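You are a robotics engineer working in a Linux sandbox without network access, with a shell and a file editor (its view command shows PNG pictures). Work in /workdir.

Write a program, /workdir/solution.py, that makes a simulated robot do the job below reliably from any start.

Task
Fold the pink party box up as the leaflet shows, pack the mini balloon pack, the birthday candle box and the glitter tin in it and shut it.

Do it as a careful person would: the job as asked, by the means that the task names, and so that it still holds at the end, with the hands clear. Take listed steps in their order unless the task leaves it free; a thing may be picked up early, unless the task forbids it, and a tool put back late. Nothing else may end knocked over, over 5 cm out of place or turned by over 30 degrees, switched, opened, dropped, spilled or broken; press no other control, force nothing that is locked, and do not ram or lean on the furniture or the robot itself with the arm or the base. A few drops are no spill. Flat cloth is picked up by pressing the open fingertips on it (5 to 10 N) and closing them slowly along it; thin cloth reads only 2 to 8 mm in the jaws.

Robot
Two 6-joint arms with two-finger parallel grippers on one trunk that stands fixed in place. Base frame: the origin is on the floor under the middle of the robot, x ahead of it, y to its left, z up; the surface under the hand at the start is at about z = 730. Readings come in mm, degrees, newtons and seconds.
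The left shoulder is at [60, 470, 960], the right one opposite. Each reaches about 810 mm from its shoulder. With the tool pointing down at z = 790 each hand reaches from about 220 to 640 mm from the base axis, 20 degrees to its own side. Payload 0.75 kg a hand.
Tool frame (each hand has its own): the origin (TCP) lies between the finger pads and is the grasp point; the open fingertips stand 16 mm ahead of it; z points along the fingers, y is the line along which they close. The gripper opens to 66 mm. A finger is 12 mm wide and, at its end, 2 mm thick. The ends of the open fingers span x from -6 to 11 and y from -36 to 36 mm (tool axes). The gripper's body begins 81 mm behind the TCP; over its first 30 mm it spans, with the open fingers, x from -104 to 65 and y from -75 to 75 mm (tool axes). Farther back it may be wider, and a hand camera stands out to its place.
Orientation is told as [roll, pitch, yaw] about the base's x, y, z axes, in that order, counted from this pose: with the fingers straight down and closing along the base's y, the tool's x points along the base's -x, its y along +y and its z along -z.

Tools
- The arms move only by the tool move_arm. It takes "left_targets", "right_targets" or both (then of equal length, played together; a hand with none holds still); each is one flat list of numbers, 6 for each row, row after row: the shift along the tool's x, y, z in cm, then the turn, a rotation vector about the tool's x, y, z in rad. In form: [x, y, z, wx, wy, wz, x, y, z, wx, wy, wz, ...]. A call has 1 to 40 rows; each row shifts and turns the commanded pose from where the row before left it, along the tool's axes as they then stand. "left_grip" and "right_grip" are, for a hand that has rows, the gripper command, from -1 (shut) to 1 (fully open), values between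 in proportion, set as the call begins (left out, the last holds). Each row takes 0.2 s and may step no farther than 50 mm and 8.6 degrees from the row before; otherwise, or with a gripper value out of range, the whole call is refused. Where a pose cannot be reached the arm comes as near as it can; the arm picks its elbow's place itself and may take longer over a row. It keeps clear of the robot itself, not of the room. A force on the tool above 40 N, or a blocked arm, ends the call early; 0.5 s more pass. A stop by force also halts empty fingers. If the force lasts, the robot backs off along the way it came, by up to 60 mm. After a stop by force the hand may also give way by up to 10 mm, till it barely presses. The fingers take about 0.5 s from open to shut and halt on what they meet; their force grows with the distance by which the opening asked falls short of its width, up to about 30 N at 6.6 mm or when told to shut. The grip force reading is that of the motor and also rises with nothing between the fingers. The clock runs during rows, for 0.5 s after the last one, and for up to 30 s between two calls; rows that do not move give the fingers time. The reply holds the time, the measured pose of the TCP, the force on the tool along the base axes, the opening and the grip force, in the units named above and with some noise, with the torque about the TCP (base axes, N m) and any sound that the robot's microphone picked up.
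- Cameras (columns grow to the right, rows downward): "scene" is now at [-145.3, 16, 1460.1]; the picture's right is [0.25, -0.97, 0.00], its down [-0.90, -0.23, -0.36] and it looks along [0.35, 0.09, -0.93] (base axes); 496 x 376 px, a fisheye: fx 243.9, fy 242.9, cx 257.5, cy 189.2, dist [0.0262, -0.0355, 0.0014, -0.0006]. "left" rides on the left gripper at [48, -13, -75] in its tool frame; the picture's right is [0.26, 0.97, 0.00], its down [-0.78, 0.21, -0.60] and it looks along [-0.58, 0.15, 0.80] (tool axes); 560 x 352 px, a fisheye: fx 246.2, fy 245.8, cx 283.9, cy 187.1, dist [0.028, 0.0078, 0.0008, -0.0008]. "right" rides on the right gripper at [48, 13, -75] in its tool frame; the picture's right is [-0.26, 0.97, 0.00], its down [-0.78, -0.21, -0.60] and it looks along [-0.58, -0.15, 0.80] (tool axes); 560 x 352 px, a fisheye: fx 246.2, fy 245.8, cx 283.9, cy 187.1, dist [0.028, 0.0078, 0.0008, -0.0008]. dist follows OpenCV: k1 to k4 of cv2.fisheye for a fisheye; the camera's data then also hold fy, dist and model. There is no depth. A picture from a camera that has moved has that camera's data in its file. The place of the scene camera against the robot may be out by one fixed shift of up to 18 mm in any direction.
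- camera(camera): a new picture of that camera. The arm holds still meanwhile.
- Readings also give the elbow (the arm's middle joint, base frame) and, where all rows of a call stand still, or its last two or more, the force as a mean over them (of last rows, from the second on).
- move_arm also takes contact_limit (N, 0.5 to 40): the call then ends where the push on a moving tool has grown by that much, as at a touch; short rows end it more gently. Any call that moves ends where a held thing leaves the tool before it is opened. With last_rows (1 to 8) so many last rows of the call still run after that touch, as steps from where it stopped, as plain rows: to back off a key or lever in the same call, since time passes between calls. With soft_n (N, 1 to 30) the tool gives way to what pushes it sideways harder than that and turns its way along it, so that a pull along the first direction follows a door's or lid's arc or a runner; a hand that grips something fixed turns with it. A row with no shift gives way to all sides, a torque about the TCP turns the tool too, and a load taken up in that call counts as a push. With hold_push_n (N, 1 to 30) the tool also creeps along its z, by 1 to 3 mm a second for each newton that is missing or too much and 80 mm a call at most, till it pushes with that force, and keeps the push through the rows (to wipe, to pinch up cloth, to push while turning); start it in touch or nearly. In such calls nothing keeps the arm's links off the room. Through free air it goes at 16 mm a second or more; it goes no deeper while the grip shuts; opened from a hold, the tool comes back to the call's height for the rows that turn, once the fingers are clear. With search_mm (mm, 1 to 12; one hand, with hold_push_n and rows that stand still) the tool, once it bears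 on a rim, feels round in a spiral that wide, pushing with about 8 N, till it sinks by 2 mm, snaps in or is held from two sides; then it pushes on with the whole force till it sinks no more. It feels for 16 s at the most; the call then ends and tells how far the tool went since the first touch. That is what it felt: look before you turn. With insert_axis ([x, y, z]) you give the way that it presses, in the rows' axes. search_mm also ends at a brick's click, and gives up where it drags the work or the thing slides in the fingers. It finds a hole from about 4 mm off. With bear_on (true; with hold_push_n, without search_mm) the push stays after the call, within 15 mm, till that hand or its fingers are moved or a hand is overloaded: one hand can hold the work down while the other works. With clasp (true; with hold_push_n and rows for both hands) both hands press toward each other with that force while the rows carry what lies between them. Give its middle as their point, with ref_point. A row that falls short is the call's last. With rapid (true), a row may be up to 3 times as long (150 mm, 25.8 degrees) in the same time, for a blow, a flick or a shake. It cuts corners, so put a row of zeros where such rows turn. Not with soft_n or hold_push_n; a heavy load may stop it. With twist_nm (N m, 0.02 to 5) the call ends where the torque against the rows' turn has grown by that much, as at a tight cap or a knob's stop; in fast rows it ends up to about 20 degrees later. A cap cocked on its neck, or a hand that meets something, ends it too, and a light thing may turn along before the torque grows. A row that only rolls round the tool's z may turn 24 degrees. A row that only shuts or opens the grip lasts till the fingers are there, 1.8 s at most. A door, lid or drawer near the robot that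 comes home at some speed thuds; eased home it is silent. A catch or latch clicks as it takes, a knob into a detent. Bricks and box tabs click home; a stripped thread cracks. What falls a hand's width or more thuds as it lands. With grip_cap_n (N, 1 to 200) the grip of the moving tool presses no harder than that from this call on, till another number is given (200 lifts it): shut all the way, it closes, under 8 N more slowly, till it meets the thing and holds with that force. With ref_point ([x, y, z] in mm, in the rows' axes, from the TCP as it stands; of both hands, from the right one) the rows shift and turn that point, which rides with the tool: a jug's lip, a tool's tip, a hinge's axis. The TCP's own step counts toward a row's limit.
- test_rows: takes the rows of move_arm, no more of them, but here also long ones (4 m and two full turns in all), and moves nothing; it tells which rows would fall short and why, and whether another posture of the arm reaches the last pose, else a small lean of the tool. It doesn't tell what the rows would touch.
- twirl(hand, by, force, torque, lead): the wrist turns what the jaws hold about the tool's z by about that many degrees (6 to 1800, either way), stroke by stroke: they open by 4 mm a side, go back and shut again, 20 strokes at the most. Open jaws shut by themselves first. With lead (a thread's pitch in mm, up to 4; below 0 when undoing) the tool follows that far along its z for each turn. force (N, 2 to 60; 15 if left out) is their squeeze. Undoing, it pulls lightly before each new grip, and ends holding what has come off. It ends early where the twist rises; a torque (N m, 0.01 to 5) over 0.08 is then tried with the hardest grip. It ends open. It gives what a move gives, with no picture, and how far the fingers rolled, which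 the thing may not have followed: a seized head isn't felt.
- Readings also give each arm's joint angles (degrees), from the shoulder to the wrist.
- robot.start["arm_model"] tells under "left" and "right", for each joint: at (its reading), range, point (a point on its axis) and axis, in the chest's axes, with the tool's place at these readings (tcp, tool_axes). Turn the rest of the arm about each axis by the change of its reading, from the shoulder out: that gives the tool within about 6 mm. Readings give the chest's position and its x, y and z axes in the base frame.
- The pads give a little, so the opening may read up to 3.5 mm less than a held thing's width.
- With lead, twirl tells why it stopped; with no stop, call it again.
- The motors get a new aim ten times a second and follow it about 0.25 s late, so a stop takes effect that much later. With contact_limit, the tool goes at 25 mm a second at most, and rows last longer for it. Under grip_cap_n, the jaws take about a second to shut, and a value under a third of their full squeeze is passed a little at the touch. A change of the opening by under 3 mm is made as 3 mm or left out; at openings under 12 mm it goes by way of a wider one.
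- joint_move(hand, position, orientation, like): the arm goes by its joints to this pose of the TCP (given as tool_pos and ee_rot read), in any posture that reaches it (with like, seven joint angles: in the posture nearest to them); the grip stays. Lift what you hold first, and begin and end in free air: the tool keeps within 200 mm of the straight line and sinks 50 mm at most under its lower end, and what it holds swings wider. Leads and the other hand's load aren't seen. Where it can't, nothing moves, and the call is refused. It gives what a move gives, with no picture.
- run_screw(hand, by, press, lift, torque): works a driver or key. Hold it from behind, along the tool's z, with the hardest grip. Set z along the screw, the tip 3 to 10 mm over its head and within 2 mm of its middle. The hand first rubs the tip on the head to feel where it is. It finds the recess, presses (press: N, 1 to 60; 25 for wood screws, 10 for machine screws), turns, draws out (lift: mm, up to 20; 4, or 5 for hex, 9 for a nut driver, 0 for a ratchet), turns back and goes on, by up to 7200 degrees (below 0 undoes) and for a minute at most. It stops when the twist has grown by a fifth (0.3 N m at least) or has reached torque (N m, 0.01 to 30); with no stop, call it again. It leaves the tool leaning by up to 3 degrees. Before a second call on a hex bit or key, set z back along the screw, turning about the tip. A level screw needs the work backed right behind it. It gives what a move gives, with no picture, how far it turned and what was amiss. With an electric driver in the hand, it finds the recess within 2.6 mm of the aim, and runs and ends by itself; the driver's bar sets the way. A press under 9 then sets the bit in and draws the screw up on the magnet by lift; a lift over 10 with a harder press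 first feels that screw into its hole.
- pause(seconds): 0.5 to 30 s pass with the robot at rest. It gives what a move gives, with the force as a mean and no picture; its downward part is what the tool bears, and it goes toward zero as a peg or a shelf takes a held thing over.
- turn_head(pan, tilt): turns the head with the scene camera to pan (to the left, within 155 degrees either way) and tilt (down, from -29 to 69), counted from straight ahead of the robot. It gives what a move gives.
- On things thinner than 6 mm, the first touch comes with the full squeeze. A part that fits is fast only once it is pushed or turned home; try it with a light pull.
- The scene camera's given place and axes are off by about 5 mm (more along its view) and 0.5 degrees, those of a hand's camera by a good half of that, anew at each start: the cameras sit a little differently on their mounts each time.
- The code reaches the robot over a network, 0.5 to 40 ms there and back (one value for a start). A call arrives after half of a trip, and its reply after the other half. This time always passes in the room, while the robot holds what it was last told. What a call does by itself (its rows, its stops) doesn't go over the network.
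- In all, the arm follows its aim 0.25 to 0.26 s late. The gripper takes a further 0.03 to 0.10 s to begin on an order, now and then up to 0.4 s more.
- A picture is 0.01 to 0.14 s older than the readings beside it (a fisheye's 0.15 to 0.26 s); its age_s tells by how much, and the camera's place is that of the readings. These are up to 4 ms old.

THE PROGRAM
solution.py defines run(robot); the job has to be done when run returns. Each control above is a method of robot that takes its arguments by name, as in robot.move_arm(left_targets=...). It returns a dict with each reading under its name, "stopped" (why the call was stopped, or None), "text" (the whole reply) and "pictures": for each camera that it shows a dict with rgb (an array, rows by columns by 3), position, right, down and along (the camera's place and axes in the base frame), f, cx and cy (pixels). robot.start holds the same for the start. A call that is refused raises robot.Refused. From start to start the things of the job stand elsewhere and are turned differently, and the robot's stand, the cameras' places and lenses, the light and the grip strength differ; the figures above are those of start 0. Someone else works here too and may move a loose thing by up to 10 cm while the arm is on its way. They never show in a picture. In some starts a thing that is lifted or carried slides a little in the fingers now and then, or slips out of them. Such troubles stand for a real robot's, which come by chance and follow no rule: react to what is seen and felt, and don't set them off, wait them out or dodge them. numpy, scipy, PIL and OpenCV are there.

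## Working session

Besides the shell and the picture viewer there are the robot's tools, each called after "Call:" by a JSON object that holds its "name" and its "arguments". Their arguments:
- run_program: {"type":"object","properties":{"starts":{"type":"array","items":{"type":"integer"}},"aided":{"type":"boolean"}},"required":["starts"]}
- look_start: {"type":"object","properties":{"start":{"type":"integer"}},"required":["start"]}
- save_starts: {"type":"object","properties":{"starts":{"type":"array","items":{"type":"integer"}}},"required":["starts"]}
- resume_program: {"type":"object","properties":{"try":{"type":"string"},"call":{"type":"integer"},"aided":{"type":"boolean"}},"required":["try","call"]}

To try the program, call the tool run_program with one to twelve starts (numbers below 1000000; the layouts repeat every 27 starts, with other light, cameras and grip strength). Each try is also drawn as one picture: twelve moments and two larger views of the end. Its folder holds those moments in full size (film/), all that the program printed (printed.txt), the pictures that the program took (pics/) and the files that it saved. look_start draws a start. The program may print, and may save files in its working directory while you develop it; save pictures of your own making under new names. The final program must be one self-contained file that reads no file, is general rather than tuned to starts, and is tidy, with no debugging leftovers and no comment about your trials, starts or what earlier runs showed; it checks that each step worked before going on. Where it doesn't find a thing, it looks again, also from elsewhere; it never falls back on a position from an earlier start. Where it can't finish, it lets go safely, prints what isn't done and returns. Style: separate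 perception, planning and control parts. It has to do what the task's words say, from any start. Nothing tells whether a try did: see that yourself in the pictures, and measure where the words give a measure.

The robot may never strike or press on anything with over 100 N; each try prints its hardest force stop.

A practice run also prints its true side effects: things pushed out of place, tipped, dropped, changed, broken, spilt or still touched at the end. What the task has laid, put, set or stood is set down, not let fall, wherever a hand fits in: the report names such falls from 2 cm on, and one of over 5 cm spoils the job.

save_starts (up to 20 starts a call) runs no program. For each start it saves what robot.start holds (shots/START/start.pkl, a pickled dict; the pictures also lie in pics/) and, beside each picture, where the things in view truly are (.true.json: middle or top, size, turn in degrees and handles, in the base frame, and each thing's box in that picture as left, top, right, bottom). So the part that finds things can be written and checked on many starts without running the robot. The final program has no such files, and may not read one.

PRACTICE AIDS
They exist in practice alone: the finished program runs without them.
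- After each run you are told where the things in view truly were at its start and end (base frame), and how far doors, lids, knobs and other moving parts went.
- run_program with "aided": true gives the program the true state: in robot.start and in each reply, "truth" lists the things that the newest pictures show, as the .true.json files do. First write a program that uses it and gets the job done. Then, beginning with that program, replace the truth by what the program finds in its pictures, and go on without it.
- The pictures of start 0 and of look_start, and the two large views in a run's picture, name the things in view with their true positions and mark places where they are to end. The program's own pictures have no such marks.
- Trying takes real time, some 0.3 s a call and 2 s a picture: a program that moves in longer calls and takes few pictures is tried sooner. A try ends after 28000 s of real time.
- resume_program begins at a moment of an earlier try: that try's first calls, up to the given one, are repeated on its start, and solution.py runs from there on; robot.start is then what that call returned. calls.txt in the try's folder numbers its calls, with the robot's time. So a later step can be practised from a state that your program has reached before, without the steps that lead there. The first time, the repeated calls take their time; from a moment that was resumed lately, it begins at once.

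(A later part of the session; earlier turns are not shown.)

```bash
cd /workdir; wc -l src/*.py dev/*.py; cat solution.py; cat dry.sh
```

```text
    88 src/box.py
   216 src/control.py
    93 src/geom.py
    83 src/kinematics.py
   119 src/plan.py
    85 src/room.py
   242 src/steps.py
    46 dev/base.py
    37 dev/cal1.py
    33 dev/cal2.py
    35 dev/cal3.py
    17 dev/cam.py
    43 dev/clear.py
    37 dev/e17.py
    28 dev/e20.py
    15 dev/e21.py
    21 dev/e22.py
   101 dev/exp.py
    55 dev/fit0.py
    71 dev/flat.py
    17 dev/geo.py
    75 dev/job.py
    24 dev/kin.py
    16 dev/opt.py
    18 dev/over.py
   111 dev/prims.py
    12 dev/rect.py
    52 dev/rig.py
    14 dev/sheet.py
     9 dev/t1.py
    18 dev/t10.py
    27 dev/t11.py
     4 dev/t12.py
    22 dev/t14.py
    11 dev/t15.py
    16 dev/t16.py
     8 dev/t17.py
    18 dev/t18.py
    26 dev/t19.py
     7 dev/t2.py
    24 dev/t20.py
    39 dev/t21.py
    14 dev/t22.py
    37 dev/t23.py
    16 dev/t3.py
    12 dev/t4.py
    16 dev/t5.py
    12 dev/t6.py
    13 dev/t7.py
    26 dev/t8.py
    13 dev/t9.py
    12 dev/tips.py
  2204 total
import sys; sys.path.insert(0,'/workdir/dev')
from job import *
def run(robot):
    g=Dev(robot,(350,155,0),'057_start9',front_wall=88,back_wall=86,left_outer_wall=44,left_wall_top=40,left_front_ear=90,left_back_ear=90,right_front_ear=81,right_back_ear=85,right_wall_top=45); L,R=g.left,g.right
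    if g.dry: g.hold(RIGHT); g.swing(L,side_grip(g.box,LEFT,52,38)@pose([0,0,-45]))
    g.roll_side(LEFT)
    g.let_up(R,[raised(R.hand,12),raised(backed(R.hand,60),40)],gap=30); g.look(); g.note('free',R,'front wall','back wall','right front ear','right back ear')
    g.tow(L,(318,185,0)); g.look(); g.raise_side(RIGHT,-80); g.let_go(L,36,70); g.look(); g.hold_ridge(LEFT); g.look(); g.roll_side(RIGHT)
    g.let_go(R,28,70); g.release(L); g.note('end',R,'front wall','back wall','right wall top','left wall top')
#!/bin/bash
mkdir -p /tmp/dry; cd /tmp/dry; python3 -c "
import sys; sys.path.insert(0,'/workdir/dev')
import exp,runpy
f=exp.Fake(${1:-9}); runpy.run_path('/workdir/solution.py')['run'](f)
for k,q in f.qs.items():
    if q: print(k,exp.np.min(q,0),exp.np.max(q,0),'max step',abs(exp.np.diff(q,axis=0)).max(0) if len(q)>1 else '')
"
```

```bash
cd /workdir; cat src/steps.py
```

```text
from control import *
from plan import *

# ---------------------------------------------------------------------------
# The job, step by step
# ---------------------------------------------------------------------------

WORKPLACE = np.array([350.0, 158.0, 0.0])
SETTING_TIME = 8.0


class Job(Body):

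    def note(self, label, arm, *names):
        pass

    def wait(self, seconds):
        self.take(self.robot.pause(seconds=seconds))

    def arm_at(self, side):
        return self.left if side == LEFT else self.right

    def let_go(self, arm, gap=44, distance=70):
        here = arm.goal
        self.let_up(arm, [here, here, backed(here, distance)], gap=gap, grip_cap_n=200)

    def park(self, arm):
        where = [330, 330, 1010] if arm is self.left else [330, -150, 1000]
        self.swing(arm, hand_pose(where, -Z, -X))

    def lever(self, name, along, camera, top):
        """Raises a flap: the jaws squeeze between its edge and the card inside its crease, and the hand rolls."""
        arm, panel, axes = self.left, PANELS[name], self.box.frame[:3, :3]
        start = np.radians(self.box.angles[name])
        stance, inset, span = lever_stance(self.box, name, along, camera)
        inner = -np.sign(stance[:3, 1] @ axes @ panel.out)
        self.swing(arm, raised(stance, 45 + panel.length * np.sin(start)), gap=OPENING, grip_cap_n=200)
        self.press(arm, stance, 20)
        arm.aim, arm.trim[:], arm.push_point = arm.joints.copy(), 0, np.array([1.2, inner * 32, 0])
        self.move(arm, [pose(axes @ panel.out * ((65.3 - span) / 2 + 1)) @ arm.goal], gap=0, grip_cap_n=13, still=6)
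        hand, tip = arm.hand, np.array([1.2, inner * arm.gap / 2, 0])
        arm.aim, arm.trim[:], arm.push_point = arm.joints.copy(), 0, tip

        def at(roll):
            shift = inner * inset * (np.cos(start) - np.cos(start + np.radians(1.1 * roll))) / 2
            return hinge(apply(hand, tip), axes @ panel.axis, roll) @ hand @ pose([0, shift, 0])
        if start < 0.15:
            self.move(arm, [at(1.1)], still=1)
        self.move(arm, [at(r) for r in np.linspace(0, top, 11)[1:]], spin=40, still=2 if start < 0.15 else 18, grip_cap_n=10)
        self.move(arm, [at(top - r) for r in (6, 12, 18)], spin=40)
        self.let_up(arm, [raised(arm.goal, h) for h in (6, 14, 60)], gap=OPENING, grip_cap_n=200)
        self.look({name: 0.6 * (np.degrees(start) + 1.1 * top) - 8})
        self.note("lever", arm, name, "left inner wall")

    def raise_front_wall(self):
        """Pinches the wall and folds it far over, so that it springs back to about upright. Keeps hold of it."""
        arm = self.left
        grip = wall_grip(self.box, 85)
        overhang = max(0, PANELS["front wall"].length * np.cos(np.radians(self.box.angles["front wall"])) - 24)
        open_grip = pose(-overhang * self.box.frame[:3, 0]) @ grip
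        self.swing(arm, raised(open_grip, 70), gap=OPENING)
        self.move(arm, [raised(open_grip, -1), raised(grip, -1)])
        self.move(arm, [grip], gap=0, grip_cap_n=200, still=3)
        self.move(arm, [wall_grip(self.box, a) for a in np.linspace(85, 141, 8)[1:]], spin=25)
        self.wait(SETTING_TIME)
        self.move(arm, [wall_grip(self.box, a) for a in np.linspace(141, 85, 8)[1:]], spin=25)
        self.box = self.box.folded({"front wall": 82})
        self.note("front", arm, "front wall")

    def hand_over(self):
        """The left hand lifts the front of the blank and the right one takes it by its right flap."""
        left, right, start, angles = self.left, self.right, self.box.place, self.box.angles

        def lifted(f):
            place = start + (np.array([340, 150, 0]) - start) * np.clip(1.4 * f - 0.4, 0, 1)
            return Box(*place, angles, pitched(255, -30 * min(1, 1.5 * f)))
        self.move(left, [wall_grip(lifted(f), 85) for f in np.linspace(0, 1, 9)[1:]], speed=70, spin=20)
        self.box = lifted(1)
        grip = flap_grip(self.box, RIGHT, 132)
        self.swing(right, backed(grip, 110), gap=56)
        self.move(right, [grip])
        self.grip(right, 0, still=3)
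        self.note("flap", right, "right outer wall")
        self.let_go(left, 40, 110)

    def hold_out(self, box):
        """The right hand carries the blank to that pose; it rolls a little, since the blank droops."""
        hold = flap_grip(box, RIGHT, 132)
        self.move(self.right, [hinge(hold[:3, 3], box.frame[:3, 0], 4.5) @ hold], spin=25)
        self.box = box

    def crease_flap(self, side):
        """Bends a side flap up at the first crease of the wall's top, which then gives way before the second."""
        arm, name, box = self.arm_at(side), SIDE_NAME[side], self.box
        grip = flap_grip(box, side, 141)
        self.move(arm, [grip])
        self.grip(arm, 0, still=3)
        self.note("grip", arm)
        bent = [hinge(apply(grip, 3 * Z), side * box.frame[:3, 0], a) @ grip for a in np.linspace(0, 104, 12)]
        self.move(arm, bent[1:], spin=35, speed=150)
        self.move(arm, bent[-2:4:-1], spin=35)
        self.let_go(arm, 40)
        self.box = box.folded({name + " wall top": 46})
        self.note("crease", arm, name + " wall top", name + " inner wall", name + " outer wall")

    def crease_left_flap(self):
        self.hold_out(Box(350, 25, 0, self.box.angles, pitched(-5, 5, 165)))
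        self.swing(self.left, backed(flap_grip(self.box, LEFT, 141), 90), gap=60)
        self.crease_flap(LEFT)

    def take_back_wall(self):
        """The right hand holds the blank out and the left one takes it by its back wall."""
        left = self.left
        box = Box(330, 60, 22, self.box.angles, pitched(-5, 22, 190))
        grip = back_grip(box)
        self.swing(left, raised(backed(grip, 130), 30), gap=56)
        self.hold_out(box)
        self.move(left, [backed(grip, 90), grip])
        self.grip(left, 0, still=3)
        self.note("back", left, "back wall")

    def crease_right_flap(self):
        self.grip(self.right, 20)
        self.crease_flap(RIGHT)
        self.park(self.right)

    def raise_back_wall(self):
        """Sets the blank down by its back wall and folds that far over."""
        arm, landing, folding = self.left, np.array([335.0, 170, 18]), np.array([362.0, 205, 6])

        def at(angle, place, height=1.0):
            return raised(back_grip(Box(*place, {"back wall": angle})), height)
        self.move(arm, [at(36, landing - [18, 0, 0], 62)], speed=90)
        self.move(arm, [at(38, landing - [5, 0, 0], 30), at(44, landing, 3)], speed=50)
        self.move(arm, [at(a, landing + (folding - landing) * min(1, (a - 44) / 60))
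                        for a in np.linspace(44, 138, 16)[1:]], spin=25)
        self.wait(SETTING_TIME)
        self.move(arm, [at(a, folding) for a in np.linspace(138, 86, 8)[1:]], spin=25)
        self.move(arm, [at(84, WORKPLACE)], speed=70)
        self.let_go(arm, 40)
        self.box = Box(*WORKPLACE, self.box.angles)
        self.look({"back wall": 78})
        self.note("back", arm, "back wall", "front wall")

    def hold(self, side):
        """That side's hand holds the blank down on the table."""
        arm, stance = self.arm_at(side), hold_down(self.box, side)
        self.swing(arm, backed(stance, 90), gap=60)
        height = self.press(arm, stance, 20)
        self.note("hold %.1f" % height, arm)

    def fold_ear(self, side, end):
        arm, name = self.arm_at(side), f"{SIDE_NAME[side]} {end} ear"
        start = ear_push(self.box, side, end, 0, away=EAR_GAP[end] / 2 - 3)
        self.swing(arm, pose(side * 42 * self.box.frame[:3, 1] + 26 * Z) @ start, gap=EAR_GAP[end])
        self.move(arm, [start])
        self.move(arm, [ear_push(self.box, side, end, a) for a in np.linspace(0, 143, 16)[1:]], speed=60)
        self.wait(SETTING_TIME)
        path = [ear_push(self.box, side, end, a, away=1) for a in np.linspace(143, 72, 6)[1:]]
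        self.move(arm, path + [raised(path[-1], 60)], speed=80)
        self.look({name: 84})
        self.note("off", arm, name, end + " wall")

    def release(self, arm):
        self.let_up(arm, [backed(arm.hand, 12), backed(arm.hand, 90)])

    def tow(self, arm, place):
        """Slides the box by the wall that the hand holds."""
        moved = Box(*place, self.box.angles)
        self.move(arm, [moved.frame @ inverse(self.box.frame) @ arm.goal], speed=70)
        self.box = moved

    def raise_side(self, side, slide=0.0):
        """Takes the side flap by its inner wall and draws the outer wall up, while the other hand slides the box."""
        arm, name, box = self.arm_at(side), SIDE_NAME[side], self.box
        names = name + " outer wall", name + " wall top", name + " inner wall"
        first, last = ((0, 68), (82, 28)) if side == LEFT else ((0, 60), (76, 20))
        grip = side_grip(box, side, *first)
        edge = apply(box.frames()[names[2]], [-14, side * 197, CARD / 2])
        start = pose(edge - apply(grip, -20 * Z)) @ grip
        self.swing(arm, backed(start, 60), gap=40)
        self.move(arm, [start, grip], speed=70)
        self.grip(arm, 0, still=3)
        self.note("grip", arm, *names)
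        shift = slide * box.frame[:3, 1]
        way = [pose(t * shift) @ side_grip(box, side, *(np.array(first) + t * np.subtract(last, first)))
               for t in np.linspace(0, 1, 10)[1:]]
        self.move(arm, way, speed=60, partner=pose(shift) @ self.other(arm).goal if slide else None)
        box = self.box = Box(*(box.place + shift), box.angles)
        self.note("up", arm, *names)
        self.wait(SETTING_TIME / 2)
        self.move(arm, [side_grip(box, side, 62, 32), side_grip(box, side, 48, 36)], speed=60)
        self.let_go(arm, 30, 45)
        self.look({names[0]: 44, names[1]: 38})
        self.note("off", arm, *names)

    def hold_ridge(self, side):
        arm, stance = self.arm_at(side), ridge_hold(self.box, side)
        self.swing(arm, backed(stance, 50), gap=50)
        height = self.press(arm, stance, 16)
        self.note("ridge %.1f" % height, arm, SIDE_NAME[side] + " wall top", "front wall", "back wall")

    def draw_ears(self, side):
        """Two fingers bear on the ears' top edges and draw them together, which holds both long walls upright."""
        arm, name = self.arm_at(side), SIDE_NAME[side]
        walls = np.array([self.box.angles["front wall"], self.box.angles["back wall"]])
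        stance, gap = ear_draw(self.box, side, *walls)
        self.swing(arm, raised(backed(stance, 50), 30), gap=gap)
        self.move(arm, [raised(stance, 14)])
        self.press(arm, stance, 6)
        for part in (0.33, 0.67, 1):
            stance, gap = ear_draw(self.box, side, *(walls + part * (96 - walls)))
            arm.push = -(6 + 6 * part) * Z
            self.move(arm, [stance])
            self.grip(arm, gap, still=1)
        self.look({"front wall": 90, "back wall": 90})
        self.note("draw", arm, "front wall", "back wall", name + " front ear", name + " back ear")

    def roll_side(self, side):
        """Pushes the flap over the ears, then squeezes it till its tab locks. Keeps hold of the wall."""
        arm, name, box = self.arm_at(side), SIDE_NAME[side], self.box
        names = name + " outer wall", name + " wall top", name + " inner wall"
        rest = [box.angles[n] for n in names]
        start = roll_push(box, side, rest, 42, 58, away=20)
        self.move(arm, [raised(start, 40), start], gap=58)
        states = np.vstack([np.linspace(rest, (87, 55, 0), 5)[1:], np.linspace((87, 55, 0), (89, 94, 20), 6)[1:]])
        self.move(arm, [roll_push(box, side, angles, 42, 58) for angles in states], speed=60)
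        self.note("sweep", arm, *names, "back wall", "front wall")
        for fold in (128, 141, 152):
            gap = 10 + 44 * np.sin(np.radians(fold))
            self.move(arm, [roll_push(box, side, (90, 96, fold - 96), 44, gap, -4)], gap=gap)
        self.move(arm, [wall_squeeze(box, side, 18, 26, -5)], gap=0, still=3, grip_cap_n=20)
        self.note("jam", arm, *names)
        self.move(arm, [wall_squeeze(box, side, 18, gap, lean) for gap, lean in ((21, 2), (14, 8))], spin=12, still=2)
        self.note("roll", arm, *names)
        self.move(arm, [wall_squeeze(box, side, 18, 10, 3)], spin=15, still=2, grip_cap_n=6)
        arm.push = -10 * Z
        self.move(arm, [wall_squeeze(box, side, 13, 9.5, -3)], speed=10, spin=15)
        self.note("wipe", arm, *names)
        arm.push = np.zeros(3)
        self.move(arm, [wall_squeeze(box, side, arm.hand[2, 3] - TABLE, 9.5, 0)], grip_cap_n=200)
        self.box = box.folded(dict(zip(names, (90, 82, 98))))
```

```bash
cd /workdir; cat src/plan.py src/box.py
```

```text
from room import *

# ---------------------------------------------------------------------------
# Planning: hand poses for the moves that fold the box
# ---------------------------------------------------------------------------


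def hand_pose(point, pointing, camera):
    """The fingers point along `pointing`; the small camera is on the side of `camera`."""
    z = unit(pointing)
    y = unit(np.cross(z, camera))
    return pose(point, np.column_stack([np.cross(y, z), y, z]))


def slant(side, outward, ahead=0.0):
    """Downward; the wrist stands out to one side of the box and towards its lid by these angles."""
    return -unit([np.tan(np.radians(ahead)), side * np.tan(np.radians(outward)), 1])


def pitched(x, angle, height=0.0):
    """The blank raised, with its lid end turned up about the line across it at x."""
    return pose(height * Z) @ hinge([x, 0, 0], Y, -angle)


def lever_stance(box, name, along, camera):
    """One fingertip inside a flap's crease, the other beyond its edge: the hand's pose, the first one's inset, the span."""
    panel = PANELS[name]
    angle = np.radians(box.angles[name])
    reach, height = panel.length * np.cos(angle), panel.length * np.sin(angle)
    inset = max(min(9, 0.55 * (65.3 - reach)), min(16, 60 - reach))
    pivot = panel.crease - panel.out * inset + panel.axis * along + CARD / 2 * Z
    hand = box.frame @ pose(pivot, turn(panel.axis, -2.65)) @ hand_pose(panel.out * 65.3 / 2, -Z, camera)
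    return hand, inset, inset + reach - 0.09 * height


def wall_grip(box, angle):
    """The front wall pinched from its edge, as it stands at that angle."""
    return box.folded({"front wall": angle}).frames()["front wall"] @ hand_pose([-72.5, 30, CARD / 2], X, Y)


def flap_grip(box, side, y):
    """A flat side flap pinched from its end, with the fingertips that far from the box's middle."""
    return box.frame @ hand_pose([-5, side * y, CARD / 2], -side * Y, -X)


def back_grip(box):
    """The back wall pinched from its left upper corner."""
    return box.frames()["back wall"] @ hand_pose([96.5, 71, CARD / 2], turn(Z, -41) @ -Y, X)


def hold_down(box, side):
    """Both fingertips on a flat outer wall."""
    return box.frame @ hand_pose([0, side * 118, CARD + 1], slant(side, 22), side * Y)


# The hand's slant (outward, ahead) and its turn about itself at the start, the middle and the end of an ear's way.
EAR_STANCE = {
    (LEFT, "back"): ((39, 41, 41), (5, -13, -20), (113, 158, 142)),
    (LEFT, "front"): ((32, 26, 26), (1, 2, 4), (82, 56, 50)),
    (RIGHT, "back"): ((29, 31, 30), (-1, -15, -20), (104, 133, 135)),
    (RIGHT, "front"): ((17, 18, 32), (-7, -9, 8), (76, 38, 26)),
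}
EAR_GAP = {"back": 36.0, "front": 26.0}


def ear_push(box, side, end, angle, away=0.0):
    """The ear stands between the fingers, and the outer one's tip pushes it near its lower edge."""
    name, sign = f"{SIDE_NAME[side]} {end} ear", 1 if end == "back" else -1
    outward, ahead, spin = (np.interp(angle, [0, 72, 144], knots) for knots in EAR_STANCE[side, end])
    wall = np.interp(angle, [0, 100], [box.angles[end + " wall"], 90])
    axes, ear = box.frame[:3, :3], box.folded({name: angle, end + " wall": wall}).frames()[name]
    reach = np.interp(angle, [0, 80, 144], [37, 31, 38])
    tip = hand_pose(apply(ear, [sign * 65.5, side * (80 + reach), 0]),
                    axes @ slant(side, outward, ahead), axes @ turn(Z, side * spin) @ X)
    finger = np.array([1, sign * side, 1])
    depth = apply(inverse(ear) @ tip, FINGER[FINGER[:, 2] == 0] * finger)[:, 2].max()
    return pose(-(depth + away) * ear[:3, 2]) @ tip @ pose([0, -finger[1] * EAR_GAP[end] / 2, 0])


def side_wall(box, side, outer, top, inner):
    """The inner wall's frame with the three creases of that side at these angles."""
    name = SIDE_NAME[side]
    angles = {name + " outer wall": outer, name + " wall top": top, name + " inner wall": inner}
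    return box.folded(angles).frames()[name + " inner wall"]


def side_grip(box, side, outer, top):
    """The inner wall pinched from its edge."""
    return side_wall(box, side, outer, top, 0) @ hand_pose([-14, side * 177, CARD / 2], -side * Y, X)


def roll_push(box, side, angles, reach, gap, lean=0.0, away=0.0):
    """Open jaws; the finger that is nearer to the box bears with its tip on the inner wall, that far from its crease."""
    hand = hand_pose((0, 0, 0), box.frame[:3, :3] @ slant(side, lean), box.frame[:3, 0])
    across = hand[:3, 1] * np.sign(hand[:3, 1] @ box.frame[:3, 1] * side)
    tip = apply(side_wall(box, side, *angles), [-14, side * (145 + reach), -1 - away])
    return pose(tip + across * gap / 2) @ hand


def wall_squeeze(box, side, height, gap, lean):
    """The jaws astride a side wall, the outer fingertip against it at that height."""
    hand = hand_pose((0, 0, 0), box.frame[:3, :3] @ slant(side, lean), box.frame[:3, 0])
    across = hand[:3, 1] * np.sign(hand[:3, 1] @ box.frame[:3, 1] * side)
    return pose(apply(box.frame, [-14, side * 84.8, height]) - across * gap / 2) @ hand


def ridge_hold(box, side):
    """Both fingertips on top of a finished side wall."""
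    return box.frame @ hand_pose([-10, side * 80, 60], slant(side, 18), side * Y)


def ear_draw(box, side, front, back):
    """The fingers lie across the top edges of both ears, with the walls at these angles: the hand's pose and gap."""
    name = SIDE_NAME[side]
    frames = box.folded({"front wall": front, "back wall": back}).frames()
    a, b = (apply(frames[f"{name} {end} ear"], [sign * 95.5, side * 116.6, CARD / 2])
            for end, sign in (("front", -1), ("back", 1)))
    hand = hand_pose((a + b) / 2, box.frame[:3, :3] @ slant(side, 48), side * box.frame[:3, 1])
    return hand @ pose([-8, 0, 9]), np.linalg.norm(a - b) - 8
from geom import *

# ---------------------------------------------------------------------------
# The box. Its frame lies on the table under the middle of the floor, with x
# towards the lid. Outlines and creases are those of the flat blank.
# ---------------------------------------------------------------------------

TABLE = 730.0
CARD = 3.0
LEFT, RIGHT = 1, -1
SIDE_NAME = {LEFT: "left", RIGHT: "right"}


class Panel:
    """A piece of card. `crease` is a point of its crease, `out` points from there across the panel."""

    def __init__(self, parent, crease, out, outline):
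        self.parent = parent
        self.crease = np.array([*crease, CARD / 2])
        self.out = np.array([*out, 0.0])
        self.axis = np.cross(self.out, Z)
        self.outline = np.array(outline, float)
        self.length = ((self.outline - self.crease[:2]) @ self.out[:2]).max()
        low, high = self.outline.min(0), self.outline.max(0)
        xs, ys = (np.linspace(a, b, int((b - a) / 6) + 2) for a, b in zip(low, high))
        grid = np.array([(x, y, CARD / 2) for x in xs for y in ys])
        self.grid = grid[self.covers(grid, -1.5)]

    def covers(self, points, margin=0.0):
        """Which points of the flat blank's plane lie on this panel."""
        contour = self.outline.astype(np.float32)
        return np.array([cv2.pointPolygonTest(contour, (float(x), float(y)), True) > margin for x, y in points[:, :2]])


def both_halves(half):
    return half + [(x, -y) for x, y in reversed(half) if y]


def cut_panels():
    panels = {
        "floor": Panel(None, (0, 0), (1, 0), both_halves([(-51.5, 83.3), (51.5, 83.3)])),
        "front wall": Panel("floor", (-51.5, 0), (-1, 0), both_halves(
            [(-98, 0), (-101, 7), (-107.3, 10), (-107.3, 80), (-51.5, 80)])),
        "back wall": Panel("floor", (51.5, 0), (1, 0), both_halves([(51.5, 80), (106.4, 80)])),
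        "lid": Panel("back wall", (106.4, 0), (1, 0), both_halves([(106.4, 72), (206.2, 72)])),
        "tuck flap": Panel("lid", (206.2, 0), (1, 0), both_halves(
            [(206.2, 67.7), (235, 67.7), (243, 66), (249.4, 61.8), (253.7, 55.3), (255.2, 47.7)])),
    }
    ear = [(54.5, 80), (54.5, 127.7), (89.5, 127.7), (104.5, 100), (104.5, 80)]
    for m, side in SIDE_NAME.items():
        for name, parent, y, outline in (
                ("front ear", "front wall", 80, [(-x, y) for x, y in ear]),
                ("back ear", "back wall", 80, ear),
                ("outer wall", "floor", 83.3, [(-53, 83.3), (-53, 138.3), (53, 138.3), (53, 83.3)]),
                ("wall top", side + " outer wall", 138.3, [(-49.3, 138.3), (-49.3, 145), (49.3, 145), (49.3, 138.3)]),
                ("inner wall", side + " wall top", 145, [(-49.3, 145), (-46.3, 197), (46.3, 197), (49.3, 145)]),
                ("lid wing", "lid", 72, [(109, 72), (122.7, 98.5), (135, 108.2), (152, 118.3), (184, 118.3), (199, 72)])):
            panels[f"{side} {name}"] = Panel(parent, (0, m * y), (0, m), [(x, m * y) for x, y in outline])
        panels[side + " wall top"].length += panels[side + " inner wall"].length
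    return panels


PANELS = cut_panels()


class Box:
    """Where the box stands and how far each crease is folded."""

    def __init__(self, x, y, yaw, angles=None, tilt=np.eye(4)):
        self.place = np.array([x, y, yaw], float)
        self.tilt = tilt
        self.angles = {name: 0.0 for name in PANELS if name != "floor"}
        self.angles.update(angles or {})

    @property
    def frame(self):
        return pose([*self.place[:2], TABLE], turn(Z, self.place[2])) @ self.tilt

    def folded(self, changes):
        return Box(*self.place, {**self.angles, **changes}, self.tilt)

    def frames(self):
        """For each panel, the pose that takes points of the flat blank to the room."""
        frames = {"floor": self.frame}
        for name, angle in self.angles.items():
            panel = PANELS[name]
            frames[name] = frames[panel.parent] @ hinge(panel.crease, panel.axis, angle)
        return frames
```

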